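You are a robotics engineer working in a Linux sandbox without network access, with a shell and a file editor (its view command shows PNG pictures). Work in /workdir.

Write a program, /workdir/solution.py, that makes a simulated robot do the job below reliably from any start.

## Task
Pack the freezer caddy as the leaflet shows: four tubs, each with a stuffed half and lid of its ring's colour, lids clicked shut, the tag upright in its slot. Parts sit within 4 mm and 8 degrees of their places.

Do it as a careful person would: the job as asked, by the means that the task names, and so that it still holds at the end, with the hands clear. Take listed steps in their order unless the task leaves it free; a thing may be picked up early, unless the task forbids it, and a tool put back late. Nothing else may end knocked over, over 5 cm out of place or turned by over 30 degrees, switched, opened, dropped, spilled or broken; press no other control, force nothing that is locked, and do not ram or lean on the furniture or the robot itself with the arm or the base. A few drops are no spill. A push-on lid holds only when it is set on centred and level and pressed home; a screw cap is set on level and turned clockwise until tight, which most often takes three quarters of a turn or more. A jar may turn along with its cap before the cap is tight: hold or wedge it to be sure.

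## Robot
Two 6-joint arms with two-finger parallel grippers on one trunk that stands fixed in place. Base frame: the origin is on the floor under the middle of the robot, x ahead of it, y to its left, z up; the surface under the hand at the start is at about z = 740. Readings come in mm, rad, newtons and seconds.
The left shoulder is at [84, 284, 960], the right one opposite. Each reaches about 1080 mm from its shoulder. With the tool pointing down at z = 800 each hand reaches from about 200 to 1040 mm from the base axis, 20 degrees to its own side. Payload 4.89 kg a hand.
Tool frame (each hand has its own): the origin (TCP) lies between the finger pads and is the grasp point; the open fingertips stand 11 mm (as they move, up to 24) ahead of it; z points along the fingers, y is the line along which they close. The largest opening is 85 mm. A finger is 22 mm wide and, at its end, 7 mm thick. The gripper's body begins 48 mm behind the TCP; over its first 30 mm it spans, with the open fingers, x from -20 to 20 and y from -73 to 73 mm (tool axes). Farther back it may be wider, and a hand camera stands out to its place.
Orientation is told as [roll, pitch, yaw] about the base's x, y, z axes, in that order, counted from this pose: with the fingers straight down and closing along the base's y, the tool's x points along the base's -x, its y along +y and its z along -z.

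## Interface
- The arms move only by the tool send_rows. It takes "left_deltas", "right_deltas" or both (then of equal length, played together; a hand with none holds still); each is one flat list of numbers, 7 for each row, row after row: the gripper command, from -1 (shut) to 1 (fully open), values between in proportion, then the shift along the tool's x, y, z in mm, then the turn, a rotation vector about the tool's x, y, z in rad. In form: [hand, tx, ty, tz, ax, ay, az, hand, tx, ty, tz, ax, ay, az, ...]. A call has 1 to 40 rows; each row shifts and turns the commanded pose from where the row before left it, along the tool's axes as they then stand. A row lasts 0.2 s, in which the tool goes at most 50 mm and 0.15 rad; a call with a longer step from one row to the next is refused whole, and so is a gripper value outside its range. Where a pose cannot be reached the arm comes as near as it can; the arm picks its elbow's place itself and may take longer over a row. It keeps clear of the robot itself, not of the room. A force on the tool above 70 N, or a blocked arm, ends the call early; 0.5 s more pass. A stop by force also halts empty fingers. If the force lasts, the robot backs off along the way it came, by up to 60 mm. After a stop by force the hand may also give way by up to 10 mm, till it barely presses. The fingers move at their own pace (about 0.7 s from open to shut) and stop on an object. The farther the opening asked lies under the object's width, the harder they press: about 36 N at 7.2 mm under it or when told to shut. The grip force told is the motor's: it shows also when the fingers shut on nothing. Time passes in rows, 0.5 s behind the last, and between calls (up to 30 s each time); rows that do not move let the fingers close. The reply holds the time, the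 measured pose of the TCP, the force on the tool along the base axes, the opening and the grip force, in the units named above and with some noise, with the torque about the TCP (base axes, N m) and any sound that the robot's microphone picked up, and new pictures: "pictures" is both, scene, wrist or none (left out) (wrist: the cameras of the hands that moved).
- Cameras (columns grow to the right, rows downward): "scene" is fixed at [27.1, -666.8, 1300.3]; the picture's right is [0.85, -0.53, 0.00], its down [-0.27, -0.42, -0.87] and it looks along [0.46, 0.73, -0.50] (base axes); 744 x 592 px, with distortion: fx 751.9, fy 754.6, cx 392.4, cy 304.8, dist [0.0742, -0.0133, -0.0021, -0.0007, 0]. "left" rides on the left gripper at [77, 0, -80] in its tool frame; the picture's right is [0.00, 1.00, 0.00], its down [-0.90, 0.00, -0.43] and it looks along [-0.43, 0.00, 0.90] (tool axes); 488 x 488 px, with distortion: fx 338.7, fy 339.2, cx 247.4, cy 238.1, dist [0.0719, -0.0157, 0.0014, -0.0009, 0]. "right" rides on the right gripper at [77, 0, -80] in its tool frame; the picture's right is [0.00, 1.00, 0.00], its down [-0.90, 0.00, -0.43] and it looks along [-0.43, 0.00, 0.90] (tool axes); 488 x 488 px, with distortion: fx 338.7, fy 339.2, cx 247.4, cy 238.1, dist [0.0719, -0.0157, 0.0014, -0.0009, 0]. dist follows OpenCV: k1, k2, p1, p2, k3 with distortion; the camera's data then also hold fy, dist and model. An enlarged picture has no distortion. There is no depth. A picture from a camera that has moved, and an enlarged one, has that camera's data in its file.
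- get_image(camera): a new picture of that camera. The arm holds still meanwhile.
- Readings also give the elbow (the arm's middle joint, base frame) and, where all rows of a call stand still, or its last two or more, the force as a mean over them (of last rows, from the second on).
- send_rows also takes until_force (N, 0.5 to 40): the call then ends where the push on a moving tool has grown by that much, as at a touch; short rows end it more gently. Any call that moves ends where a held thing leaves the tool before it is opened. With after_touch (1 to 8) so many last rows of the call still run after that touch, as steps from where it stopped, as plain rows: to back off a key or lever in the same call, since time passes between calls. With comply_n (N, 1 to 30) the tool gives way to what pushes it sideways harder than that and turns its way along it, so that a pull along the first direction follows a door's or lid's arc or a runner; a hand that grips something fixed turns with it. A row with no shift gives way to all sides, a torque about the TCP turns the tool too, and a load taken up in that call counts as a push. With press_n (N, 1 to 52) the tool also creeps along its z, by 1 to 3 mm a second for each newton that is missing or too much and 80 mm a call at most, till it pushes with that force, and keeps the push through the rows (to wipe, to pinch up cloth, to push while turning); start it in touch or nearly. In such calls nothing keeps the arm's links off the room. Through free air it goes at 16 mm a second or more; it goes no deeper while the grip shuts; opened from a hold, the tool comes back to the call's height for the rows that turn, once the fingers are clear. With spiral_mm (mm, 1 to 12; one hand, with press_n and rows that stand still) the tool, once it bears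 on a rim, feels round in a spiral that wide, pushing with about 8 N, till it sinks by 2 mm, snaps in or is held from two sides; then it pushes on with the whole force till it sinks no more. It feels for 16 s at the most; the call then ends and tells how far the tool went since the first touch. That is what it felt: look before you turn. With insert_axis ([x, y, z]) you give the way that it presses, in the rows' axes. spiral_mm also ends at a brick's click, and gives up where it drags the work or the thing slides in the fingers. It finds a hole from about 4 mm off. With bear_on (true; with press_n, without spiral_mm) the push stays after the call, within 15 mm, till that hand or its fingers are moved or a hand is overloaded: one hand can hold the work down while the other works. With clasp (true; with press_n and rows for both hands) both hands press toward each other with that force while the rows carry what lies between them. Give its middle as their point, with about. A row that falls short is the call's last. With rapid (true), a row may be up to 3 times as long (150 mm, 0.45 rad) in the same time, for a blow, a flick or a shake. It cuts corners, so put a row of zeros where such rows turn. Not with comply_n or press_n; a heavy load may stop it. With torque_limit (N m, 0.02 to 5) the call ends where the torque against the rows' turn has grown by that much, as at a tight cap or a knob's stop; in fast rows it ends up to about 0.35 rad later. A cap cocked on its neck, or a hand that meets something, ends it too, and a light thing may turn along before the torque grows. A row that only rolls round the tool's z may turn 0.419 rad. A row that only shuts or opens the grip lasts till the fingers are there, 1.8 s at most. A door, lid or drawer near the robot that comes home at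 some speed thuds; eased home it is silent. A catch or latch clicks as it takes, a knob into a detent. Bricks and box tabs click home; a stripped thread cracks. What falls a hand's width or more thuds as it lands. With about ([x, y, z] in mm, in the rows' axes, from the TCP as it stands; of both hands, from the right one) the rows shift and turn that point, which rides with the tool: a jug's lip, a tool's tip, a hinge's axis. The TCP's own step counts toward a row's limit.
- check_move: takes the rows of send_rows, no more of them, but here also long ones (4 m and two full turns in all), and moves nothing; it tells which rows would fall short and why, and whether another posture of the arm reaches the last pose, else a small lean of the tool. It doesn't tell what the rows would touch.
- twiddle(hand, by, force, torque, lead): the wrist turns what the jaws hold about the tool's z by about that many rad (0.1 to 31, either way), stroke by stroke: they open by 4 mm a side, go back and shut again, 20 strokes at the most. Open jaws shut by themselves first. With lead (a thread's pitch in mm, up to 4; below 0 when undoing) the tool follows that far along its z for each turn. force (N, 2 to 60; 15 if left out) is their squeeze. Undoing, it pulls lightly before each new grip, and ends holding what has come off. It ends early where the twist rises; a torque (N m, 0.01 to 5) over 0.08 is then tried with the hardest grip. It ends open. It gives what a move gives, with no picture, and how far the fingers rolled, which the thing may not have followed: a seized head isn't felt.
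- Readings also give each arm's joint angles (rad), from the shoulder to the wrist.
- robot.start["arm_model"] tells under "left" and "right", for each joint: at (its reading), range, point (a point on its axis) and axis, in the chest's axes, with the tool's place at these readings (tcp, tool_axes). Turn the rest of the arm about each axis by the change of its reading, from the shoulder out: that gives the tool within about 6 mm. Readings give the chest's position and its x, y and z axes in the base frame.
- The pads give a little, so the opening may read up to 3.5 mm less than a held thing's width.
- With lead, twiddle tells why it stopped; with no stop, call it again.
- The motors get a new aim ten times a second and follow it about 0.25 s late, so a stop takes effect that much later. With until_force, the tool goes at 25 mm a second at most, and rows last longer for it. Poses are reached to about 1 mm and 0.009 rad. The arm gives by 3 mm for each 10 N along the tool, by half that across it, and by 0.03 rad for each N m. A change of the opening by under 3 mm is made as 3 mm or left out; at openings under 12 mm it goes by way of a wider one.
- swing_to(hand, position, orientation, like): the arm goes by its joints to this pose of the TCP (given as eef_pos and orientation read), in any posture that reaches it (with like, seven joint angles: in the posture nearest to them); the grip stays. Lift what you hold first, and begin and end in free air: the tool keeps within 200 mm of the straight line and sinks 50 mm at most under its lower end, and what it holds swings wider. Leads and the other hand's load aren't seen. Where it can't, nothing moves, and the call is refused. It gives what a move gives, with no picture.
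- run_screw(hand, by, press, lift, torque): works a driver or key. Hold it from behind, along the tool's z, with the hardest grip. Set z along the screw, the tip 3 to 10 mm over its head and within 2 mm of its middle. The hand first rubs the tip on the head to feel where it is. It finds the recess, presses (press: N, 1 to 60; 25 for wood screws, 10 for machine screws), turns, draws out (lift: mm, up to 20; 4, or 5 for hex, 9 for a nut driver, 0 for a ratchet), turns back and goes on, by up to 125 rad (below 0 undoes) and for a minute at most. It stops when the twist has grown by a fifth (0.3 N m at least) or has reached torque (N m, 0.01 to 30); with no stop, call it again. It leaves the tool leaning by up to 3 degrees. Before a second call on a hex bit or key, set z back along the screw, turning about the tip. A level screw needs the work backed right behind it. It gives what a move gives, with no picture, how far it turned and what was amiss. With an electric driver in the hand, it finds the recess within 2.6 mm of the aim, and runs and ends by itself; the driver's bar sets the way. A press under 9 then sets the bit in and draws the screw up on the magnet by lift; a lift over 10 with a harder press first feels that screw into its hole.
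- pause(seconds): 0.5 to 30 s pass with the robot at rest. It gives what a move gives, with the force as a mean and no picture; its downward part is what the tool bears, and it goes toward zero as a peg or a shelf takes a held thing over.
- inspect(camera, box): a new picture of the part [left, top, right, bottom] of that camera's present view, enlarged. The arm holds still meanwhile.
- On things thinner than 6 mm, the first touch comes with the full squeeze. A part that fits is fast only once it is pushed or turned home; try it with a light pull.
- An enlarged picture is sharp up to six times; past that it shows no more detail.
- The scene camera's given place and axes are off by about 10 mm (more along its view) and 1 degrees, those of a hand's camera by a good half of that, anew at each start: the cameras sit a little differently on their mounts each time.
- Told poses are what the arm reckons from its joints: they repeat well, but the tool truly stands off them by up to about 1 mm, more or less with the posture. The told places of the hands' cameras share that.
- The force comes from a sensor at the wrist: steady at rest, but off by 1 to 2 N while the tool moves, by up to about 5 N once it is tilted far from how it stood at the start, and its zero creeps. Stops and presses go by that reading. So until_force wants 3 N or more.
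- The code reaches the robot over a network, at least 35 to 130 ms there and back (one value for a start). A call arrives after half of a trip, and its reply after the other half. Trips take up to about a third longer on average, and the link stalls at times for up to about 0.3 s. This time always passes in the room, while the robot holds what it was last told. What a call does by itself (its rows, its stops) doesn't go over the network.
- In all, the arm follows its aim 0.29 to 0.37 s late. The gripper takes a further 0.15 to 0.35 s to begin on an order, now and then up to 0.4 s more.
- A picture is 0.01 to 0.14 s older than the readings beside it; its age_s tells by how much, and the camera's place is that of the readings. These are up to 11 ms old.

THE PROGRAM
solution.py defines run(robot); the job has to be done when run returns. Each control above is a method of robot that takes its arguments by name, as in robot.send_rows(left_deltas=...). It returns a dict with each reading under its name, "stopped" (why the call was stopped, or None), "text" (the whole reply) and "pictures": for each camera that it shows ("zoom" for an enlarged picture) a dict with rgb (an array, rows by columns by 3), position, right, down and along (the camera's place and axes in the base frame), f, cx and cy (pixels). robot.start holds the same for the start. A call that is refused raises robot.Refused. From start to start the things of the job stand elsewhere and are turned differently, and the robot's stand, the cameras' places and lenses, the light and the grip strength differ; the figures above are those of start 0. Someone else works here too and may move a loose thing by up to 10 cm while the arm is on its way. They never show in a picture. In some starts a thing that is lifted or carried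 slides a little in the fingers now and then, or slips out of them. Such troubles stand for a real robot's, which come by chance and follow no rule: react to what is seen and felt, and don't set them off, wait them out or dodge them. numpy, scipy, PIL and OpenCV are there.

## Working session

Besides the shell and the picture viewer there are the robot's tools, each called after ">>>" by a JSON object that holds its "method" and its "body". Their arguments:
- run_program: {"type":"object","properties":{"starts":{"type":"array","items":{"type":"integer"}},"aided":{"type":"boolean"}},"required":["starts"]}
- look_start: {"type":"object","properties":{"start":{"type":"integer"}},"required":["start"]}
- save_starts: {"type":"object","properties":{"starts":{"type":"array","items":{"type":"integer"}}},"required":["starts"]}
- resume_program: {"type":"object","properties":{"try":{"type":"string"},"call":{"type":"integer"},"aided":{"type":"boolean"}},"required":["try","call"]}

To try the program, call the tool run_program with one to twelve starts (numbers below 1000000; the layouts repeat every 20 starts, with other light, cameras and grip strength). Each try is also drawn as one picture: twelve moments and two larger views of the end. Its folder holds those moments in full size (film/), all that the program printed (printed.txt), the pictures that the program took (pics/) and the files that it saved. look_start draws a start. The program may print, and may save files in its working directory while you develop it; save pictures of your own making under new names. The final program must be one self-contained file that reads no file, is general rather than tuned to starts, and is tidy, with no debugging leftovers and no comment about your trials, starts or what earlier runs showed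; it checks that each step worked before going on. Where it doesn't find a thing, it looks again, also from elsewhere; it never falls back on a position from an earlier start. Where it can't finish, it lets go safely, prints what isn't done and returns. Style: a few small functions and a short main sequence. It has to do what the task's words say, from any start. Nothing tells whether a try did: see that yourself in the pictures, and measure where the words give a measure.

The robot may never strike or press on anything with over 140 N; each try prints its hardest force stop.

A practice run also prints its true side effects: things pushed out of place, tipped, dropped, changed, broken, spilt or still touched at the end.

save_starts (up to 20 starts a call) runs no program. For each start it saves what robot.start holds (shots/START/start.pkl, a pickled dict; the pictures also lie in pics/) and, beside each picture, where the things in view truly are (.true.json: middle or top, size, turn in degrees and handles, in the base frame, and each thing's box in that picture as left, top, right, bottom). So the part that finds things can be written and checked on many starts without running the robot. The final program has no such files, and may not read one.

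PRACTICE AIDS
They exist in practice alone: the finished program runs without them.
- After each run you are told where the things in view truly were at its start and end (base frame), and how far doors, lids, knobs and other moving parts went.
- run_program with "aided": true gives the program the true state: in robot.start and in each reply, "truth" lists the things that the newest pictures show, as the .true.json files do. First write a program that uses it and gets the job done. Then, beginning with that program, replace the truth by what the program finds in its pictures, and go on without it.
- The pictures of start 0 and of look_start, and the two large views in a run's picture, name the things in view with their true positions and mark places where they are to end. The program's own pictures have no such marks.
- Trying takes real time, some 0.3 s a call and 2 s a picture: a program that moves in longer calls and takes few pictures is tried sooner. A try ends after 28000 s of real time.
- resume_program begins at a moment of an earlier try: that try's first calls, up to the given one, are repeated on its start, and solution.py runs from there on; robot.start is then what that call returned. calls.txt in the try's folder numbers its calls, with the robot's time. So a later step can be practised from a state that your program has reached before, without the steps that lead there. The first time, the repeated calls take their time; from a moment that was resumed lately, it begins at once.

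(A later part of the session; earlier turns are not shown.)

>>> {"method": "run_program", "body": {"starts": [35,419,312,227]}}

```text
start 35: the program ran to its end; ended at 1108 s after 799 calls; force stops 0; side effects: none; picture: runs/024_start35/film.png
truly, at the start (base frame, mm): freezer caddy middle [544.0, 32.0, 753.0], turned -88.0 degrees; freezer tub middle [605.0, 413.0, 770.0], turned -80.0 degrees; red stuffed half middle [382.0, 391.0, 763.0], turned 18.0 degrees; freezer tub middle [626.0, 291.0, 770.0], turned -80.0 degrees; orange stuffed half middle [422.0, -186.0, 763.0], turned -5.0 degrees; freezer tub middle [487.0, 392.0, 770.0], turned -80.0 degrees; orange stuffed half middle [408.0, 237.0, 763.0], turned 1.0 degrees; freezer tub middle [508.0, 270.0, 770.0], turned -80.0 degrees; red stuffed half middle [417.0, -362.0, 763.0], turned -21.0 degrees; freezer tag middle [427.0, -260.0, 772.0], turned 1.0 degrees; red tub lid middle [646.0, -194.0, 759.0], turned -89.0 degrees; orange tub lid middle [526.0, -196.0, 759.0], turned -89.0 degrees; orange tub lid middle [529.0, -320.0, 759.0], turned -89.0 degrees; red tub lid middle [649.0, -318.0, 759.0], turned -89.0 degrees; grey lid tray middle [539.0, -258.0, 749.0], turned -89.0 degrees; blue tub tray middle [509.0, 333.0, 746.0], turned -80.0 degrees
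truly, at the end (base frame, mm): freezer caddy middle [544.0, 32.0, 753.0], turned -88.0 degrees; freezer tub middle [605.0, 413.0, 770.0], turned -80.0 degrees; red stuffed half middle [378.0, 397.0, 763.0], turned 3.0 degrees; freezer tub middle [626.0, 291.0, 770.0], turned -80.0 degrees; orange stuffed half middle [420.0, -178.0, 763.0], turned 3.0 degrees; freezer tub middle [487.0, 392.0, 770.0], turned -80.0 degrees; orange stuffed half middle [402.0, 244.0, 763.0], turned -3.0 degrees; freezer tub middle [508.0, 270.0, 770.0], turned -80.0 degrees; red stuffed half middle [416.0, -346.0, 763.0], turned -11.0 degrees; freezer tag middle [427.0, -260.0, 772.0], turned 1.0 degrees; red tub lid middle [646.0, -194.0, 759.0], turned -89.0 degrees; orange tub lid middle [526.0, -196.0, 759.0], turned -89.0 degrees; orange tub lid middle [529.0, -320.0, 759.0], turned -89.0 degrees; red tub lid middle [649.0, -318.0, 759.0], turned -89.0 degrees
-2 1 0 0 1 -2 OUT 0 0 -3 0 1 -3 0 0 -2 1 2 0 1 1 0 0 1 -1 0 -3 -1 0 -3 -1 -4 -1 -1 0 0 0 0 0 -1 0 0 -1 -1 -1 0 -2 -2

start 419: the program ran to its end; ended at 1086 s after 791 calls; force stops 0; side effects: none; picture: runs/024_start419/film.png
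truly, at the start (base frame, mm): freezer caddy middle [523.0, 37.0, 753.0], turned -90.0 degrees; freezer tub middle [555.0, 434.0, 770.0], turned 41.0 degrees; red stuffed half middle [333.0, 402.0, 763.0], turned 15.0 degrees; freezer tub middle [591.0, 264.0, 770.0], turned 125.0 degrees; orange stuffed half middle [372.0, -199.0, 763.0], turned -4.0 degrees; freezer tub middle [438.0, 398.0, 770.0], turned -83.0 degrees; orange stuffed half middle [351.0, 247.0, 763.0], turned -2.0 degrees; freezer tub middle [452.0, 275.0, 770.0], turned -83.0 degrees; red stuffed half middle [378.0, -347.0, 763.0], turned 7.0 degrees; freezer tag middle [379.0, -273.0, 772.0], turned 2.0 degrees; red tub lid middle [597.0, -203.0, 759.0], turned -88.0 degrees; orange tub lid middle [477.0, -207.0, 759.0], turned -88.0 degrees; orange tub lid middle [481.0, -331.0, 759.0], turned -88.0 degrees; red tub lid middle [601.0, -326.0, 759.0], turned -88.0 degrees; grey lid tray middle [491.0, -269.0, 749.0], turned -88.0 degrees; freezer leaflet middle [785.0, 81.0, 873.0], turned -91.0 degrees
truly, at the end (base frame, mm): freezer caddy middle [523.0, 37.0, 753.0], turned -90.0 degrees; freezer tub middle [555.0, 434.0, 770.0], turned 41.0 degrees; red stuffed half middle [351.0, 382.0, 763.0], turned 9.0 degrees; freezer tub middle [591.0, 264.0, 770.0], turned 125.0 degrees; orange stuffed half middle [370.0, -209.0, 763.0], turned -4.0 degrees; freezer tub middle [438.0, 398.0, 770.0], turned -83.0 degrees; orange stuffed half middle [349.0, 249.0, 763.0], turned -7.0 degrees; freezer tub middle [452.0, 275.0, 770.0], turned -83.0 degrees; red stuffed half middle [376.0, -345.0, 763.0], turned 6.0 degrees; freezer tag middle [379.0, -273.0, 772.0], turned 2.0 degrees; red tub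 lid middle [597.0, -203.0, 759.0], turned -88.0 degrees; orange tub lid middle [477.0, -207.0, 759.0], turned -88.0 degrees; orange tub lid middle [481.0, -331.0, 759.0], turned -88.0 degrees; red tub lid middle [601.0, -326.0, 759.0], turned -88.0 degrees
-1 -1 0 0 0 -1 0 -1 0 0 0 0 -1 OUT 0 0 0 0 0 0 0 -1 -2 0 -1 0 -2 -1 0 -2 0 -1 OUT miss 0 0 -1 -1 -1 -1 -3 -1 0 -1 -1 -3 0 -1

start 312: the program ran to its end; ended at 1051 s after 792 calls; force stops 0; side effects: none; picture: runs/024_start312/film.png
truly, at the start (base frame, mm): freezer caddy middle [585.0, 137.0, 753.0], turned 94.0 degrees; freezer tub middle [647.0, 535.0, 770.0], turned -78.0 degrees; red stuffed half middle [424.0, 505.0, 763.0], turned 20.0 degrees; freezer tub middle [672.0, 414.0, 770.0], turned -78.0 degrees; orange stuffed half middle [476.0, -103.0, 763.0], turned -2.0 degrees; freezer tub middle [529.0, 510.0, 770.0], turned -78.0 degrees; orange stuffed half middle [456.0, 352.0, 763.0], turned 3.0 degrees; freezer tub middle [555.0, 389.0, 770.0], turned -78.0 degrees; red stuffed half middle [485.0, -250.0, 763.0], turned 9.0 degrees; freezer tag middle [484.0, -176.0, 772.0], turned 4.0 degrees; red tub lid middle [700.0, -101.0, 759.0], turned -86.0 degrees; orange tub lid middle [580.0, -108.0, 759.0], turned -86.0 degrees; orange tub lid middle [588.0, -232.0, 759.0], turned -86.0 degrees; red tub lid middle [708.0, -224.0, 759.0], turned -86.0 degrees; blue tub tray middle [554.0, 452.0, 746.0], turned -78.0 degrees; grey lid tray middle [596.0, -169.0, 749.0], turned -86.0 degrees
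truly, at the end (base frame, mm): freezer caddy middle [585.0, 137.0, 753.0], turned 94.0 degrees; red stuffed half middle [420.0, 505.0, 763.0], turned 18.0 degrees; freezer tub middle [672.0, 414.0, 770.0], turned -78.0 degrees; orange stuffed half middle [475.0, -102.0, 763.0], turned 4.0 degrees; freezer tub middle [530.0, 510.0, 770.0], turned -78.0 degrees; orange stuffed half middle [453.0, 351.0, 763.0], turned -3.0 degrees; freezer tub middle [555.0, 389.0, 770.0], turned -78.0 degrees; red stuffed half middle [481.0, -250.0, 763.0], turned 6.0 degrees; freezer tag middle [484.0, -176.0, 772.0], turned 4.0 degrees; red tub lid middle [700.0, -101.0, 759.0], turned -86.0 degrees; orange tub lid middle [580.0, -108.0, 759.0], turned -86.0 degrees; orange tub lid middle [588.0, -232.0, 759.0], turned -86.0 degrees; red tub lid middle [708.0, -224.0, 759.0], turned -86.0 degrees; grey lid tray middle [596.0, -169.0, 749.0], turned -86.0 degrees
0 0 -1 -1 -1 0 -1 0 -1 -1 -1 0 1 0 -1 0 -1 -1 -1 -3 OUT2 -6 0 0 -1 0 -1 0 OUT 0 0 0 -1 0 1 -4 0 -2 1 0 0 0 0 -1 1 0 0 OUT

start 227: the program ran to its end; ended at 1038 s after 789 calls; force stops 0; side effects: none; picture: runs/024_start227/film.png
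truly, at the start (base frame, mm): freezer caddy middle [516.0, 223.0, 753.0], turned -93.0 degrees; freezer tub middle [642.0, 562.0, 770.0], turned -93.0 degrees; red stuffed half middle [419.0, 590.0, 763.0], turned 5.0 degrees; freezer tub middle [635.0, 438.0, 770.0], turned -93.0 degrees; orange stuffed half middle [429.0, -60.0, 763.0], turned -5.0 degrees; freezer tub middle [522.0, 568.0, 770.0], turned -93.0 degrees; orange stuffed half middle [411.0, 434.0, 763.0], turned -12.0 degrees; freezer tub middle [516.0, 445.0, 770.0], turned -93.0 degrees; red stuffed half middle [406.0, -229.0, 763.0], turned 88.0 degrees; freezer tag middle [434.0, -134.0, 772.0], turned 1.0 degrees; red tub lid middle [654.0, -69.0, 759.0], turned -89.0 degrees; orange tub lid middle [534.0, -71.0, 759.0], turned -89.0 degrees; orange tub lid middle [535.0, -195.0, 759.0], turned -89.0 degrees; red tub lid middle [655.0, -193.0, 759.0], turned -89.0 degrees; blue tub tray middle [531.0, 506.0, 746.0], turned -93.0 degrees; grey lid tray middle [546.0, -133.0, 749.0], turned -89.0 degrees
truly, at the end (base frame, mm): freezer caddy middle [516.0, 223.0, 753.0], turned -93.0 degrees; freezer tub middle [642.0, 562.0, 770.0], turned -93.0 degrees; red stuffed half middle [418.0, 583.0, 763.0], turned 5.0 degrees; freezer tub middle [635.0, 438.0, 770.0], turned -93.0 degrees; orange stuffed half middle [427.0, -66.0, 763.0], turned -7.0 degrees; freezer tub middle [522.0, 568.0, 770.0], turned -93.0 degrees; orange stuffed half middle [409.0, 427.0, 763.0], turned -13.0 degrees; freezer tub middle [516.0, 445.0, 770.0], turned -93.0 degrees; red stuffed half middle [410.0, -228.0, 763.0], turned 85.0 degrees; freezer tag middle [434.0, -134.0, 772.0], turned 1.0 degrees; red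 tub lid middle [654.0, -69.0, 759.0], turned -89.0 degrees; orange tub lid middle [534.0, -71.0, 759.0], turned -89.0 degrees; orange tub lid middle [535.0, -195.0, 759.0], turned -89.0 degrees; red tub lid middle [655.0, -193.0, 759.0], turned -89.0 degrees; grey lid tray middle [546.0, -133.0, 749.0], turned -89.0 degrees
1 0 -1 0 -1 0 -3 0 0 -1 -1 0 -4 -1 -1 0 0 -1 0 0 0 -1 0 -2 0 0 0 1 0 -5 0 0 1 0 0 -1 0 1 -1 0 1 -1 -2 0 0 0 0 0
```

```bash
cd /workdir; ls; wc -l main.py; cat main.py
```

```text
dbg.py
ev0.py
ev1.py
ev2.py
ev3.py
ev4.py
ev5.py
ev6.py
ev7.py
ev8.py
ev9.py
fs.py
fs2.py
gather.py
halves.py
hg.py
inject.py
main.py
meas.py
mont.py
mot0.py
my
ov.py
pics
probe.py
probe_lib.py
rg.py
runs
see.py
sheet.py
shots
slips.py
slips2.py
solution.py
start0
stats.py
summ.py
t1.py
t2.py
t3.py
t4.py
tagl.py
tagt.py
tagtest.py
v1.py
v2.py
v3.py
v4.py
v5.py
vis0.py
784 main.py
"""Pack the freezer caddy: the tag, four tubs, four stuffed halves, four lids.

Things are found in the hand cameras' pictures by matching outlines of known size. Units are mm,
rad and N. A pose is (x, y, z, yaw) of a thing's top outline in the base frame.
"""
from dataclasses import dataclass

import cv2
import numpy as np
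from scipy.optimize import least_squares
from scipy.spatial.transform import Rotation

UP = np.array([0.0, 0.0, 1.0])
FINGERS_DOWN = Rotation.from_matrix(np.diag([-1.0, 1.0, -1.0]))
PLATE_Z = 766.0     # top of the caddy
CARRY_Z = 905.0     # at this height a held thing clears all that lies on the table
LOOKOUT_Z = 1120.0  # at this height the hand also clears the leaflet
PARK_Z = 1180.0     # the idle hand waits above the working one
TAG_LENGTH, TAG_HEIGHT = 70, 56

# Places on the caddy, from the middle of its four rings.
WELLS = {'well 1': (-55, 54), 'well 2': (55, 54), 'well 3': (-55, -54), 'well 4': (55, -54)}
PLACES = {'slot': (0, -125), **WELLS}

# Where a hand stands to look: for the caddy in the base frame, else from the caddy's middle.
CADDY_LOOKOUTS = [(450, 0), (450, 200), (450, -200), (650, 0), (330, 0)]
TRAY_LOOKOUTS = [(-80, 330), (40, 270), (-160, 400), (-100, 150)]
CALIBRATION_VIEWS = [(-20, -90, 1000, 0), (-20, 90, 1000, 0), (0, 25, 950, -1.5),
                     (-20, 0, 900, 0), (0, -25, 950, 1.5)]


class Trouble(Exception):
    """A step cannot go on."""


def turned(points, yaw):
    """Points (x, y, ...) turned about the vertical."""
    out = np.array(points, float)
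    x, y = out[..., 0].copy(), out[..., 1].copy()
    out[..., 0] = np.cos(yaw) * x - np.sin(yaw) * y
    out[..., 1] = np.sin(yaw) * x + np.cos(yaw) * y
    return out


def nearest_turn(yaw, wanted, period=np.pi):
    """Of all turns alike to yaw, the one nearest to the wanted one."""
    return yaw + period * np.round((wanted - yaw) / period)


def apart(a, b):
    """Distance in plan."""
    return np.hypot(a[0] - b[0], a[1] - b[1])


def lattice(xs, ys, z=0.0):
    """A level grid of points, indexed by x, then y."""
    return np.stack(np.meshgrid(xs, ys, z, indexing='ij'), -1)[:, :, 0]


# ---------------------------------------------------------------------------------------- seeing

class View:
    """A hand camera's picture; mount corrects the camera's told place and axes."""

    def __init__(self, picture, mount):
        self.picture = picture
        self.rgb = cv2.GaussianBlur(picture['rgb'].astype(np.float32), (0, 0), 0.7)
        red, green, blue = np.moveaxis(self.rgb, -1, 0)
        self.warmth = (red - blue) / (red + green + blue + 20)
        self.light = np.log(red + green + 20)
        self.set_mount(mount)

    def set_mount(self, mount):
        told = self.picture
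        axes = Rotation.from_matrix(np.array([told['right'], told['down'], told['along']]).T)
        self.position = told['position'] + axes.apply(mount[:3])
        self.axes = (axes * Rotation.from_rotvec(mount[3:])).as_matrix()

    def sample(self, image, points):
        """The image's values at a grid of base-frame points; NaN outside the picture."""
        lens = self.picture
        k1, k2, p1, p2, _ = lens['dist']
        local = (points - self.position) @ self.axes
        x, y = local[..., 0] / local[..., 2], local[..., 1] / local[..., 2]
        r2 = np.minimum(x * x + y * y, 2)
        radial = 1 + k1 * r2 + k2 * r2 * r2
        u = lens['f'] * (x * radial + 2 * p1 * x * y + p2 * (r2 + 2 * x * x)) + lens['cx']
        v = lens['fy'] * (y * radial + p1 * (r2 + 2 * y * y) + 2 * p2 * x * y) + lens['cy']
        return cv2.remap(image, u.astype(np.float32), v.astype(np.float32), cv2.INTER_LINEAR,
                         borderValue=(np.nan,) * 4)


def oval(a, b, z=0.0, power=2.0, count=60, centre=(0, 0), hole=False):
    """Edge points (x, y, z, normal x, normal y) of an oval; normals point out of the material."""
    angle = np.linspace(0, 2 * np.pi, count, endpoint=False)
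    normals = np.c_[np.cos(angle), np.sin(angle)]
    dual = power / (power - 1)
    share = np.abs(normals * (a, b)) ** dual
    xy = np.sign(normals) * (a, b) * (share / share.sum(1, keepdims=True)) ** (1 / power)
    return np.c_[xy + centre, np.full(count, z), -normals if hole else normals]


def band(inner, outer, **options):
    """Edge points of a flat ring."""
    return np.r_[oval(outer, outer, **options), oval(inner, inner, hole=True, **options)]


def bar(length, width):
    """Edge points of a thin strip along x."""
    sides = [(x, side * width / 2, 0, 0, side) for side in (-1, 1)
             for x in np.linspace(-0.47, 0.47, 24) * length]
    ends = [(end * length / 2, y, 0, end, 0) for end in (-1, 1)
            for y in np.linspace(-0.2, 0.2, 12) * width]
    return np.array(sides + ends)


class Shape:
    """An outline within which a picture's channel is higher, by about contrast, than without.

    levels: its edge points at one or more heights; turns: the yaws that look different;
    facing: edges that face the camera by more than this slope merge with a wall and are left out.
    """

    def __init__(self, levels, channel, contrast, turns=(0.0,), facing=np.inf):
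        self.levels = np.array(levels)
        self.channel, self.contrast, self.turns, self.facing = channel, contrast, turns, facing

    def outline(self, view, pose):
        """The edge points that the camera sees outermost, and their normals."""
        points = turned(self.levels[..., :3], pose[3]) + pose[:3]
        normals = turned(np.pad(self.levels[0, :, 3:], ((0, 0), (0, 1))), pose[3])
        rays = points - view.position
        slopes = (rays * normals).sum(-1) / -rays[..., 2]
        clear = slopes[0] > -self.facing
        return points[slopes.argmax(0), np.arange(len(normals))][clear], normals[clear]

    def step(self, view, points, across):
        """The channel's drop across points, as a share of the expected contrast."""
        image = getattr(view, self.channel)
        drop = view.sample(image, points - across) - view.sample(image, points + across)
        return drop / self.contrast

    def match(self, view, pose, shifts):
        """For each shift of the pose, how well the picture shows the outline there (0 to 1)."""
        points, normals = self.outline(view, pose)
        step = np.clip(self.step(view, points + shifts[:, None], 1.4 * normals), -1, 1)
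        return np.nansum(step, 1) / np.maximum(np.isfinite(step).sum(1), len(points) / 3)

    def edges(self, view, pose, reach):
        """Outline points that have an edge within reach, their normals and the edges' offsets."""
        points, normals = self.outline(view, pose)
        offsets = np.arange(-reach, reach + 0.01, 0.2)
        lines = points[:, None] + normals[:, None] * offsets[:, None]
        step = np.nan_to_num(self.step(view, lines, normals[:, None]))
        best = step.argmax(1)
        seen = (step.max(1) > 0.4) & (best > 0) & (best < len(offsets) - 1)
        return points[seen], normals[seen], offsets[best[seen]]

    def fit(self, view, pose, reach=6, depth=0):
        """The best pose near the given one (reach in plan, depth in height), and its match."""
        pose = np.array(pose, float)
        steps, sight = np.linspace(-reach, reach, min(2 * reach + 1, 41)), pose[:3] - view.position
        shifts = np.concatenate([lattice(steps, steps).reshape(-1, 3) + sight / sight[2] * rise
                                 for rise in np.linspace(-depth, depth, 5 if depth else 1)])
        merit = self.match(view, pose, shifts) - 0.003 * np.linalg.norm(shifts, axis=1)
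        pose[:3] += shifts[merit.argmax()]
        for span in (4, 3, 1.6):
            points, normals, offsets = self.edges(view, pose, span)
            rays, arms = points - view.position, points - pose[:3]
            rise = (rays * normals).sum(1) / -rays[:, 2] * (depth > 0)
            spin = arms[:, 0] * normals[:, 1] - arms[:, 1] * normals[:, 0]
            effect, change = np.c_[normals[:, :2], rise, spin], np.zeros(4)
            for scale in (span / 2, span / 4, 0.5, 0.5):
                weighted = effect.T / (1 + ((effect @ change - offsets) / scale) ** 2)
                damping = np.diag([0.05, 0.05, 0.05, 5])
                change = np.linalg.solve(weighted @ effect + damping, weighted @ offsets)
            pose += change
        return pose, self.match(view, pose, np.zeros((1, 3)))[0]

    def search(self, view, z, least, half=300, cell=1.5):
        """Rough poses, best first, at which the outline shows at height z below the camera."""
        marks = self.levels[0, ::2]
        size, pad = int(2 * half / cell), int(np.hypot(*marks[:, :2].T).max() / cell) + 4
        axis = (np.arange(size + 2 * pad) - pad) * cell - half
        grid = lattice(view.position[0] + 140 + axis, view.position[1] + axis, z)
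        plan = view.sample(getattr(view, self.channel), grid) / self.contrast

        def shifted(point):
            i, j = np.rint(point / cell).astype(int) + pad
            return plan[i:i + size, j:j + size]

        scores = np.zeros((len(self.turns), size, size), np.float32)
        for score, yaw in zip(scores, self.turns):
            for point, across in zip(turned(marks[:, :2], yaw), 2 * turned(marks[:, 3:], yaw)):
                step = shifted(point - across) - shifted(point + across)
                score += np.nan_to_num(np.clip(step, -1, 1)) / len(marks)
        best, poses = scores.max(0), []
        while best.max() > least:
            i, j = np.unravel_index(best.argmax(), best.shape)
            poses.append(np.r_[grid[i + pad, j + pad], self.turns[scores[:, i, j].argmax()]])
            cv2.circle(best, (int(j), int(i)), int(40 / cell), 0, -1)
        return poses


RING = Shape([band(46.8, 52.2)], 'warmth', 0.2)
RINGS = Shape([np.concatenate([band(46.8, 52.2, count=24, centre=xy) for xy in WELLS.values()])],
              'warmth', 0.2, np.radians(np.arange(0, 90, 2.5)))


def colour_of(view, shape, pose):
    """'red' or 'orange', from just inside the outline."""
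    points, normals = shape.outline(view, pose)
    red, green, blue = np.nanmedian(view.sample(view.rgb, (points - 2 * normals)[None])[0], 0)
    return 'orange' if green - blue > 0.25 * (red - blue) else 'red'


def stands_free(view, pose):
    """Whether the same ground lies on both sides of a strip, unlike at a tray's edge."""
    flanks = lattice(np.linspace(-30, 30, 13), (-18, 18))
    left, right = np.median(view.sample(view.warmth, pose[:3] + turned(flanks, pose[3])), 0)
    return abs(left - right) < 0.1


def foot_shift(view, pose):
    """How far a tag that stands on the caddy has its foot from pose, along its length."""
    shifts = np.arange(-14, 14, 0.2)
    ends = lattice(shifts - TAG_LENGTH / 2, np.linspace(-1, 1, 5), -TAG_HEIGHT)
    on, off = (view.sample(view.warmth, pose[:3] + turned(ends + (along, 0, 0), pose[3]))
               for along in (1, -1))
    step = np.nan_to_num(on - off).mean(1)
    return shifts[step.argmax()] if step.max() > 0.012 else 0


def spot_caddy(view):
    """The rings' pose, or None; its height takes up the camera's error along its view."""
    fits = [RINGS.fit(view, pose, 4, depth=4) for z in PLATE_Z + np.array([0, -11, 11])
            for pose in RINGS.search(view, z, 0.22, cell=2)[:1]]
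    pose, score = max(fits, key=lambda fit: fit[1], default=(None, 0))
    return pose if score > 0.3 else None


def slot_turn(view, pose):
    """Of the four yaws that fit the rings, the one that has the white tab around the slot."""
    tab = lattice(np.linspace(-40, 40, 17), PLACES['slot'][1] + np.array([-9, -6, 5, 7]))
    yaws = pose[3] + np.arange(4) * np.pi / 2
    light = [np.median(np.nan_to_num(view.sample(view.light, pose[:3] + turned(tab, yaw))))
             for yaw in yaws]
    return yaws[np.argmax(light)]


def fit_mount(views, caddy):
    """The camera's mount, the caddy's pose and the misfit, from several views of the rings."""
    mount = np.zeros(6)
    for reach in (30, 8, 3):
        sightings, scores = [], []
        for view in views:
            view.set_mount(mount)
            pose, score = RINGS.fit(view, caddy, reach, depth=reach / 2)
            points, normals, offsets = RINGS.edges(view, pose, 2)
            rays = (points + normals * offsets[:, None] - view.position) @ view.axes
            sightings.append((rays, turned(points - pose[:3], -pose[3]), turned(normals, -pose[3])))
            scores.append(score)
        if max(scores) < 0.3:
            break

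        def misses(x):
            out = []
            for view, (rays, marks, normals), blur in zip(views, sightings, x[9:]):
                view.set_mount(x[:6])
                rays = rays @ view.axes.T
                hits = view.position + rays * (PLATE_Z - view.position[2]) / rays[:, 2:]
                hits = turned(hits - (x[6], x[7], PLATE_Z), -x[8])
                out.append(((hits - marks) * normals).sum(1) - blur)
            return np.concatenate(out)

        guess = np.r_[mount, caddy[[0, 1, 3]], np.zeros(len(views))]
        best = least_squares(misses, guess, loss='soft_l1', f_scale=0.5, x_scale='jac')
        mount, caddy = best.x[:6], np.array([best.x[6], best.x[7], PLATE_Z, best.x[8]])
    return mount, caddy, best.fun.std() if min(scores) > 0.3 else np.inf


# ----------------------------------------------------------------------------------------- parts

@dataclass(eq=False)
class Part:
    name: str
    shape: Shape
    least: float     # match from which it counts as found on a tray
    sure: float      # and in its place
    tray_z: float    # height of its outline where it is supplied
    seat_z: float    # and in its place
    grip_z: float    # height of the TCP over the outline
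    clear: float     # height over its seat at which it is lined up
    wide: float      # opening to take it from a tray
    narrow: float    # opening within the caddy
    shut: float      # opening asked to hold it
    held: tuple      # range of the opening while it is held
    touch: float     # force that ends a move down
    sag: float       # how far over its usual height the hand may stop with the part home
    slack: float     # how far off it may seem to lie from between the fingers
    within: float    # how far off it may seem to lie in its place
    push: float = 0  # how far the hand is sent on after the touch, at most
    wall: float = 0  # a tub is pinched by its wall, this far from its axis
    lean: float = 0  # with the hand leaning as the wall does

    def hand(self, pose, yaw, side):
        """Position and angles of the hand that holds the part at pose, on the given side."""
< truncated lines 360-493 >
... own side."""

    def __init__(self, robot):
        self.arm, self.idle = Arm(robot, 'right', -1), Arm(robot, 'left', 1)
        self.colours = {}
        self.undone = [(TAG, 'slot')]
        self.undone += [(part, well) for part in (TUB, HALF, LID) for well in WELLS]

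    def park(self, arm, ahead=20, aside=400):
        """Lift a hand high over its own side of the caddy."""
        arm.rise()
        if arm.caddy is not None:
            arm.go((arm.caddy[0] + ahead, arm.caddy[1] + aside * arm.side, PARK_Z))

    def change_arms(self):
        self.park(self.arm)
        self.arm, self.idle = self.idle, self.arm

    def find_caddy(self):
        """Search for the rings, then confirm them from straight above."""
        arm = self.arm
        arm.rise()
        known = [] if arm.caddy is None else [arm.caddy[:2] - (40, 0)]
        for stand in known + CADDY_LOOKOUTS:
            for _ in range(3):
                arm.go((*stand, LOOKOUT_Z - 50))
                view = arm.look()
                pose = spot_caddy(view)
                if pose is None:
                    break
                if apart(pose, np.add(stand, (40, 0))) < 30:
                    pose[3] = (nearest_turn(pose[3], arm.caddy[3], np.pi / 2) if known
                               else slot_turn(view, pose))
                    arm.caddy = self.idle.caddy = np.r_[pose[:2], PLATE_Z, pose[3]]
                    return view, pose
                stand = pose[:2] - (40, 0)
        raise Trouble('the caddy is not to be seen')

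    def calibrate(self):
        """Learn how the working arm's camera sits, from views of the caddy's rings."""
        arm = self.arm
        for _ in range(3):
            views = []
            for x, y, z, yaw in CALIBRATION_VIEWS:
                arm.go((arm.caddy[0] + x, arm.caddy[1] + y, z), (0, 0, yaw))
                views.append(arm.look())
            mount, caddy, misfit = fit_mount(views, arm.caddy)
            if misfit < 0.6:
                arm.mount, arm.caddy = mount, caddy
                return
            print('The views of the caddy disagree; looking again.')
            self.find_caddy()
        raise Trouble(f'the {arm.name} camera could not be calibrated')

    def survey(self):
        """Find the caddy, read its rings' colours and calibrate both cameras."""
        for arm in (self.arm, self.idle):
            arm.rise(LOOKOUT_Z)
        self.idle.go((450, 450 * self.idle.side, PARK_Z))
        view, caddy = self.find_caddy()
        self.colours = {well: colour_of(view, RING, caddy + turned((*xy, 0, 0), caddy[3]))
                        for well, xy in WELLS.items()}
        self.change_arms()
        self.calibrate()
        self.change_arms()
        self.calibrate()

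    def seat(self, part, place):
        """The pose that a part is to have at a place on the caddy."""
        caddy = self.arm.caddy
        return np.r_[caddy[:2] + turned(PLACES[place], caddy[3]), part.seat_z, caddy[3]]

    def hand_side(self, place):
        """A tub is held by the side that faces away from its neighbour."""
        return np.sign(turned(PLACES[place], self.arm.caddy[3])[1])

    def hand_yaw(self, part, goal):
        """The working hand's yaw at the caddy: along a long part, else straight ahead."""
        return nearest_turn(goal[3], -self.arm.side * np.pi / 2) if part in (TAG, HALF) else 0

    def by_leaflet(self, pose):
        """Whether a pose lies behind the caddy, where the leaflet's print may look like parts."""
        x, y = pose[:2] - self.arm.caddy[:2]
        return x > 185 and abs(y) < 230

    def find(self, part, colour, avoid):
        """A loose part's pose and the picture that shows it, searching both sides of the caddy."""
        for x, y in TRAY_LOOKOUTS:
            for turn in range(2):
                if turn:
                    self.change_arms()
                arm = self.arm
                arm.rise()
                arm.go((arm.caddy[0] + x, arm.caddy[1] + y * arm.side, LOOKOUT_Z))
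                view = arm.look()
                poses = [pose for pose in spot_parts(view, part, colour)
                         if apart(pose, arm.caddy) > 135 and not self.by_leaflet(pose)]
                if poses:
                    return min(poses, key=lambda pose: sum(apart(pose, p) < 8 for p in avoid)), view
        raise Trouble(f'no loose {part.name} is to be seen')

    def pick(self, part, pose, yaw, side, width, wary=True):
        """Take the part near pose; give the hand's pose at the grip, or None.

        A wary hand does not shut if the part seems to have moved while it came down.
        """
        if not self.arm.reaches(*part.hand(pose, yaw, side)):
            self.change_arms()
        arm = self.arm
        arm.width = width
        position, angles = part.hand(pose, yaw, side)
        arm.go(position + 65 * UP, angles)
        pose, score = part.shape.fit(arm.look(), pose)
        if score < 0.45:
            return None
        if part in (TAG, HALF):
            yaw = nearest_turn(pose[3], yaw)
        position, angles = part.hand(pose, yaw, side)
        if not arm.go(position + 35 * UP, angles, 0.6) or arm.lower(position[2], part.touch + 1):
            return None
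        seen, score = part.shape.fit(arm.look(), pose)
        moved = score < 0.2 or apart(seen, pose) > part.slack
        if (wary and moved) or arm.position[2] > position[2] + 4:
            return None
        arm.grip(part.shut)
        if not arm.holds(part):
            arm.let_go(width)
            return None
        arm.shift(65, 12)
        return (position, angles) if arm.holds(part) else None

    def look_over(self, part, place, forward):
        """A picture from above a place, with the hand turned as it holds the part there."""
        arm, goal = self.arm, self.seat(part, place)
        position, angles = part.hand(goal, self.hand_yaw(part, goal), self.hand_side(place))
        arm.rise()
        arm.go((*position[:2] + turned((forward, 0), angles[2]), CARRY_Z), angles)
        return arm.look()

    def sight(self, part, place, view):
        """The pose to set a part at, from a picture of its place, or None.

        A tub has play in its well: its lid follows it, its half goes midway between the two.
        """
        if part is not LID:
            caddy, score = RINGS.fit(view, self.arm.caddy)
            if score > 0.3:
                self.arm.caddy = caddy
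            elif part is not HALF:
                return None
        goal = self.seat(part, place)
        if part in (HALF, LID):
            tub, score = TUB.shape.fit(view, self.seat(TUB, place))
            if score < 0.38:
                return None
            goal[:2] += (tub - goal)[:2] * (1 if part is LID else 0.5)
        return goal

    def aim(self, part, place):
        """Look past the held part at its place; give the pose to set it at."""
        for attempt in range(3):
            if attempt:
                print(f'The place for the {part.name} is not where it was; looking again.')
                self.find_caddy()
            for forward in (55, 68):
                goal = self.sight(part, place, self.look_over(part, place, forward))
                if goal is not None:
                    return goal
        raise Trouble('its place is not to be seen')

    def line_up(self, part, goal, side):
        """Hold the part just over goal, allowing for how it sits in the fingers."""
        arm = self.arm
        over = goal + (0, 0, part.clear, 0)
        position, angles = part.hand(over, self.hand_yaw(part, goal), side)
        arm.go((*position[:2], max(position[2], min(arm.position[2], CARRY_Z - 25))), angles)
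        for _ in range(4):
            if not arm.go(position, angles, 0.6) or not arm.holds(part):
                return False
            if part in (TAG, TUB):
                return True
            seen, score = part.shape.fit(arm.look(), over, 8, depth=2)
            error = over - seen
            if score < 0.3 or apart(seen, arm.position) > 8:
                return False
            if part is LID:
                error[3] = 0
            if np.hypot(*error[:2]) < 0.8 and abs(error[2]) < 2 and abs(error[3]) < 0.03:
                break
            position, angles = arm.position + error[:3], angles + error[3] * UP
        return True

    def set_in(self, part):
        """Lower the lined-up part; tell whether it went home."""
        arm = self.arm
        home = arm.position[2] - part.clear
        for margin in (min(4, part.sag), part.sag):
            if not arm.lower(home - 8, part.touch):
                return False
            if arm.position[2] < home + margin:
                return self.press(part)
        return False

    def press(self, part):
        """Push the tag flat on the slot's floor, or a lid until it clicks."""
        arm, pushed = self.arm, 0
        while pushed < part.push and not arm.clicked:
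            arm.shift(-3.5)
            pushed += 3.5
        if pushed:
            arm.shift(pushed - 1.5)
        return arm.clicked or part is not LID

    def square_up(self, slot):
        """Stand the tag beside its slot and grip it anew, level; give its shift in the fingers."""
        arm, yaw = self.arm, self.hand_yaw(TAG, slot)
        stand = np.r_[slot[:2] + turned((0, -10), slot[3]), PLATE_Z + TAG_HEIGHT, yaw]
        position, angles = TAG.hand(stand, yaw, 0)
        arm.go(position + 30 * UP, angles, 0.6)
        arm.lower(position[2] - 8, TAG.touch)
        arm.grip(13)
        arm.go(position, angles, 1)
        arm.grip(TAG.shut)
        stand[:2] = arm.position[:2]
        shift = foot_shift(arm.look(), stand)
        arm.shift(12)
        return turned((shift, 0), yaw)

    def deliver(self, part, place, first):
        """Bring the held part home and let go of it; tell whether that worked.

        The tag only fits its slot when it sits in the fingers as it was first taken.
        """
        for attempt, along in enumerate((0, 0, 0, -2, 2, 0, -4, 4) if part is TAG else (0, 0, 0)):
            goal = self.aim(part, place)
            if part is TAG and (attempt or not first) and self.arm.holds(TAG):
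                goal[:2] += turned((along, 0), goal[3]) - self.square_up(goal)
            if not self.line_up(part, goal, self.hand_side(place)):
                return False
            if self.set_in(part):
                self.arm.let_go(part.narrow)
                return True
            print(f'The {part.name} did not go home; trying again.')
        return False

    def put_back(self, part, position, angles):
        """Set a held part down where it was taken."""
        arm = self.arm
        arm.rise()
        arm.go((*position[:2], CARRY_Z), angles)
        arm.go(position + 45 * UP, angles, 0.6)
        arm.lower(position[2] - 10, part.touch)
        arm.let_go(part.narrow)

    def examine(self, part, place):
        """The pose of the part that lies at a place, or None, and whether it sits as it should."""
        goal = self.seat(part, place)
        for forward in (10, 50):
            view = self.look_over(part, place, forward)
            pose, score = part.shape.fit(view, goal, 9)
            if score > part.sure and part is HALF:
                tub = TUB.shape.fit(view, self.seat(TUB, place), 3)[0]
                off = max(apart(pose, tub), apart(pose, goal))
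                return pose, off < part.within and abs(pose[3] - goal[3]) < 0.09
            if score > part.sure:
                return pose, apart(pose, goal) < part.within
        return None, False

    def take(self, part, place, tried):
        """Find and pick up a loose part for a place; give the hand's pose at the grip, or None."""
        pose, view = self.find(part, self.colours[place] if part in (HALF, LID) else None, tried)
        new = all(apart(pose, earlier) > 4 for earlier in tried)
        tried.append(pose)
        side = self.hand_side(place)
        yaw = nearest_turn(pose[3], 0) if part in (TAG, HALF) else 0
        if part is TUB:
            yaw = roomy_turn(pose, side, spot_parts(view, TUB) + spot_parts(view, HALF))
        return self.pick(part, pose, yaw, side, part.wide, wary=new)

    def fill(self, part, place):
        """Get one part to its place, mending what goes wrong on the way."""
        there, tried = None, []
        for attempt in range(6):
            if there is None:
                grip = self.take(part, place, tried)
                if grip is None:
                    print(f'Missed the {part.name}; looking again.')
                    continue
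            else:
                yaw = self.hand_yaw(part, there)
                grip = self.pick(part, there, yaw, self.hand_side(place), part.narrow)
            self.arm.clicked = False
            try:
                home = grip is not None and self.deliver(part, place, attempt == 0)
            finally:
                if grip is not None and self.arm.width == part.shut and self.arm.holds(part):
                    self.put_back(part, *grip)
            there, sits = self.examine(part, place)
            if sits and (home or self.arm.clicked or part in (TUB, HALF)):
                return
            print(f'The {part.name} is not in its place yet; trying again.')
        raise Trouble('it would not go in')

    def pack(self, part, places):
        """Fill places with one kind of part, coming back once to any that fail; give those done."""
        for place in places * 2:
            if (part, place) in self.undone:
                try:
                    self.fill(part, place)
                    self.undone.remove((part, place))
                except Trouble as why:
                    print(f'Leaving the {part.name} ({place}): {why}.')
        return [place for place in places if (part, place) not in self.undone]

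    def review(self):
        """Look once more at the tag and the lids."""
        for part, place in [(TAG, 'slot')] + [(LID, well) for well in WELLS]:
            if (part, place) not in self.undone and not self.examine(part, place)[1]:
                self.undone.append((part, place))
                self.pack(part, [place])

    def withdraw(self):
        """Take the working hand well clear, with the caddy still in its camera's view."""
        try:
            self.park(self.arm, ahead=-60, aside=170)
        except (Trouble, self.arm.robot.Refused) as why:
            print(f'The hand could not be withdrawn: {why}.')


def run(robot):
    packer, wells = Packer(robot), list(WELLS)
    try:
        packer.survey()
        packer.pack(TAG, ['slot'])
        for part in (TUB, HALF, LID):
            wells = packer.pack(part, wells)
        packer.review()
    except (Trouble, robot.Refused) as why:
        print(f'Stopping: {why}.')
    packer.withdraw()
    for part, place in packer.undone:
        print(f'Not done: the {part.name} ({place}).')
    if not packer.undone:
        print('The caddy is packed.')
```

```bash
cd /workdir; cp main.py solution.py; sed -n 285,430p main.py
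```

```text
class Part:
    name: str
    shape: Shape
    least: float     # match from which it counts as found on a tray
    sure: float      # and in its place
    tray_z: float    # height of its outline where it is supplied
    seat_z: float    # and in its place
    grip_z: float    # height of the TCP over the outline
    clear: float     # height over its seat at which it is lined up
    wide: float      # opening to take it from a tray
    narrow: float    # opening within the caddy
    shut: float      # opening asked to hold it
    held: tuple      # range of the opening while it is held
    touch: float     # force that ends a move down
    sag: float       # how far over its usual height the hand may stop with the part home
    slack: float     # how far off it may seem to lie from between the fingers
    within: float    # how far off it may seem to lie in its place
    push: float = 0  # how far the hand is sent on after the touch, at most
    wall: float = 0  # a tub is pinched by its wall, this far from its axis
    lean: float = 0  # with the hand leaning as the wall does

    def hand(self, pose, yaw, side):
        """Position and angles of the hand that holds the part at pose, on the given side."""
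        position = pose[:3] + turned((0, side * self.wall, self.grip_z), yaw)
        return position, np.array([-side * self.lean, 0, yaw])


TAG_TOP = bar(TAG_LENGTH, 3)
TAG = Part('tag', Shape([TAG_TOP], 'light', 0.6, np.radians(np.arange(-90, 90, 4)), 0.15),
           least=0.55, sure=0.7, tray_z=800, seat_z=804, grip_z=1, clear=32,
           wide=25, narrow=20, shut=0, held=(1.5, 6), touch=7, sag=2.5, slack=10, within=5.5,
           push=6)
TUB = Part('tub', Shape([band(43.5, 46.5, count=48)], 'light', 0.06),
           least=0.65, sure=0.45, tray_z=795.2, seat_z=796.2, grip_z=4.8, clear=33,
           wide=24, narrow=16, shut=0, held=(1.8, 9), touch=5, sag=9, slack=5, within=2.4,
           wall=44, lean=0.095)
HALF_RIM = np.r_[oval(31.6, 25.3, power=2.4), oval(26.8, 20.8, power=2.3, hole=True)]
HALF = Part('half', Shape([HALF_RIM], 'warmth', 0.15, np.radians(np.arange(-90, 90, 15)), 0.2),
            least=0.45, sure=0.5, tray_z=773, seat_z=778, grip_z=13, clear=55,
            wide=66, narrow=53, shut=49, held=(48, 55), touch=3, sag=4, slack=3, within=2.8)
LID = Part('lid', Shape([oval(50.2, 50.2, z, count=72) for z in (0, -7.5)], 'warmth', 0.15),
           least=0.62, sure=0.42, tray_z=752.8, seat_z=798.8, grip_z=27.2, clear=22,
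           wide=50, narrow=45, shut=0, held=(20, 27), touch=4, sag=4, slack=5, within=4.5, push=20)


def spot_parts(view, part, colour=None):
    """Poses of the parts of one kind, and colour if given, that a lookout's picture shows."""
    poses = part.shape.search(view, part.tray_z, part.least)
    return [part.shape.fit(view, pose, 2)[0] for pose in poses
            if (colour is None or colour_of(view, part.shape, pose) == colour)
            and (part is not TAG or stands_free(view, pose))]


def roomy_turn(tub, side, others):
    """The hand's yaw that leaves the finger outside a tub room from the things around it."""
    def room(yaw):
        finger = tub[:2] + turned((0, side * 70), yaw)
        gaps = [apart(finger, other) - 47 for other in others if apart(tub, other) > 30]
        return min(gaps + [18]) - 3 * abs(yaw)
    return max(np.linspace(-1.5, 1.5, 13), key=room)


# ---------------------------------------------------------------------------------------- moving

class Arm:
    """One arm with its gripper and camera. Every move starts from the measured pose."""

    def __init__(self, robot, name, side):
        self.robot, self.name, self.side = robot, name, side
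        self.reply, self.width = robot.start, 85
        self.mount = np.zeros(6)
        self.caddy = None  # each arm reckons a little differently, so each has its own
        self.clicked = False

    def read(self, what):
        return np.array(self.reply[f'{self.name}_{what}'])

    @property
    def position(self):
        return self.read('eef_pos')

    def rows(self, position, angles, step):
        """Rows along a straight line to a pose, and a still one to settle."""
        way, was = position - self.position, self.read('orientation')
        count = int(max(np.linalg.norm(way) / step, np.linalg.norm(angles - was) / 0.13)) + 1
        frames = Rotation.from_euler('xyz', np.linspace(was, angles, count + 1)) * FINGERS_DOWN
        back = frames[:-1].inv()
        rows = np.zeros((count + 1, 7))
        rows[:, 0] = self.width / 42.5 - 1
        rows[:-1, 1:] = np.c_[back.apply(way / count), (back * frames[1:]).as_rotvec()]
        return {f'{self.name}_deltas': rows.ravel().tolist()}

    def play(self, position, angles, step=45, **options):
        """Make one move; tell whether a touch ended it."""
        self.reply = self.robot.send_rows(**self.rows(position, angles, step), **options)
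        sounds = self.reply['text'].partition('heard:')[2]
        self.clicked |= 'snap' in sounds or 'click' in sounds
        stop = self.reply['stopped']
        touched = bool(stop) and 'left the tool' not in stop
        if touched and 'until_force' not in options:
            raise Trouble(stop)
        return touched

    def go(self, position, angles=(0, 0, 0), within=5.0):
        """Move through free air, correcting what is left over; tell whether it got about there."""
        position, angles = np.array(position, float), np.array(angles, float)
        for _ in range(4):
            self.play(position, angles)
            miss = np.linalg.norm((self.position - position) * (1, 1, 0.4))
            if miss < within:
                break
        return miss < within + 2

    def shift(self, height, step=45, **options):
        """Move straight up or down."""
        return self.play(self.position + height * UP, self.read('orientation'), step, **options)

    def rise(self, z=CARRY_Z):
        for _ in range(2):
            if self.position[2] < z - 5:
                self.shift(z - self.position[2], 25)

    def lower(self, z, force):
        """Go down gently to z or to a touch; tell whether it touched."""
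        drop = z - self.position[2]
        return self.shift(drop, max(5, -drop / 38), until_force=force)

    def grip(self, width):
        self.width = width
        self.shift(0)
        if self.reply['stopped']:
            self.shift(0)

    def holds(self, part):
        """Whether the fingers are on the part; a doubtful reading is taken again."""
        for _ in range(2):
            if part.held[0] < self.read('opening') < part.held[1] and self.read('grip_force') > 0.5:
                return True
            self.reply = self.robot.pause(seconds=0.6)
        return False

    def let_go(self, width):
        self.grip(width)
        self.shift(25, 8)
        self.rise(self.position[2] + 40)
```

```bash
cd /workdir; cat dbg.py; echo ------; cat probe.py; ls runs | tail -30
```

```text
# ---- development logging
import sys as _sys, pickle as _pickle
_LOG = open('log.txt', 'w'); _DATA = []; _N = [0]
def _l(*a): print(*a, file=_LOG, flush=True)
def _r(x, n=1): return np.round(np.array(x, float), n).tolist()
def _who():
    f = _sys._getframe(2); names = []
    while f and f.f_code.co_name not in ('run', '_run'):
        if f.f_code.co_name in Packer.__dict__ or f.f_code.co_name in ('grip', 'lower', 'let_go', 'rise'): names.append(f.f_code.co_name)
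        f = f.f_back
    return '<'.join(names[:2])
_play = Arm.play
def _p(self, position, angles, step=45, **o):
    try: return _play(self, position, angles, step, **o)
    finally:
        r = self.reply
        extra = [l[:70] for l in r['text'].split('\n') if l.startswith(('stopped', 'heard')) or 'short' in l]
        _l(self.name[0], r['time_s'], _who(), _r(self.position), _r(self.read('orientation'), 3), 'e', _r(self.position - position), 'F', r[self.name + '_ft_force'], 'op', r[self.name + '_opening'], r[self.name + '_grip_force'], extra or '')
Arm.play = _p
_look = Arm.look
def _k(self):
    v = _look(self); _DATA.append(dict(tag=_who(), hand=self.name, pic=v.picture, mount=self.mount, pos=self.position, rpy=self.read('orientation'), caddy=self.caddy, fits=[])); return v
Arm.look = _k
_fit = Shape.fit
def _f(self, view, pose, reach=6, depth=0):
    p, s = _fit(self, view, pose, reach, depth)
    if _sys._getframe(1).f_code.co_name != 'fit_mount':
        n = next((q.name for q in (TAG, TUB, HALF, LID) if q.shape is self), 'caddy')
        _l('    FIT', len(_DATA) - 1, _who(), n, _r(p[:3]), round(np.degrees(p[3]), 1), 'd', _r((p - pose)[:3]), round(np.degrees(p[3] - pose[3]), 1), 'q', round(float(s), 2))
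        _DATA[-1]['fits'].append((n, p, s))
    return p, s
Shape.fit = _f
_fm = fit_mount
def fit_mount(views, caddy):
    m, c, e = _fm(views, caddy); _l('    MOUNT', _r(m[:3]), _r(np.degrees(m[3:]), 2), _r(c[:2]), round(np.degrees(c[3]), 2), round(e, 2)); return m, c, e
_print = print
def print(*a, **k):
    _print(*a, **k)
    if 'file' not in k: _print('>>>', *a, file=_LOG, flush=True)
_run = run
def run(robot):
    try: _run(robot)
    finally: _pickle.dump(_DATA, open('data.pkl', 'wb'))
------

# ---- development only: how well does a grip hold a half
def _run(robot):
    p = Packer(robot)
    p.survey()
    res = []
    HALF.grip_z = 8
    for k in range(48):
        if k == 24: p.change_arms()
        try:
            if k % 12 == 0 or lost: pose, view = p.find(HALF, ('red', 'orange')[k // 12 % 2], [])
        except Trouble:
            break
        arm = p.arm; lost = True
        grip = p.pick(HALF, pose, nearest_turn(pose[3], 0), 1, HALF.wide)
        if grip is None:
            res.append('OUT' if arm.width == HALF.shut else 'miss'); continue
        for turn in (1.2, 0):
            arm.go(grip[0] + 50 * UP, grip[1] + (0, 0, turn))
        if not arm.holds(HALF):
            res.append('OUT2'); continue
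        over = np.r_[arm.position - HALF.grip_z * UP, grip[1][2]]
        seen, q = HALF.shape.fit(arm.look(), over, 8, depth=4)
        res.append(f'{seen[2] - over[2]:.0f}'.replace('-0', '0'))
        arm.go(grip[0] + 12 * UP, grip[1], 1)
        arm.lower(grip[0][2] - 5, 3)
        arm.grip(60); arm.shift(30); lost = False
        pose = np.r_[grip[0][:2], HALF.tray_z, grip[1][2]]
    print(' '.join(res))
    p.withdraw()
019_start317
020_start400
020_start403
020_start404
020_start409
020_start412
020_start413
020_start414
020_start415
020_start416
020_start417
020_start418
020_start419
021_start301
021_start303
021_start306
021_start310
021_start317
021_start409
021_start417
021_start419
022_start0
023_start217
023_start312
023_start35
023_start419
024_start227
024_start312
024_start35
024_start419
```

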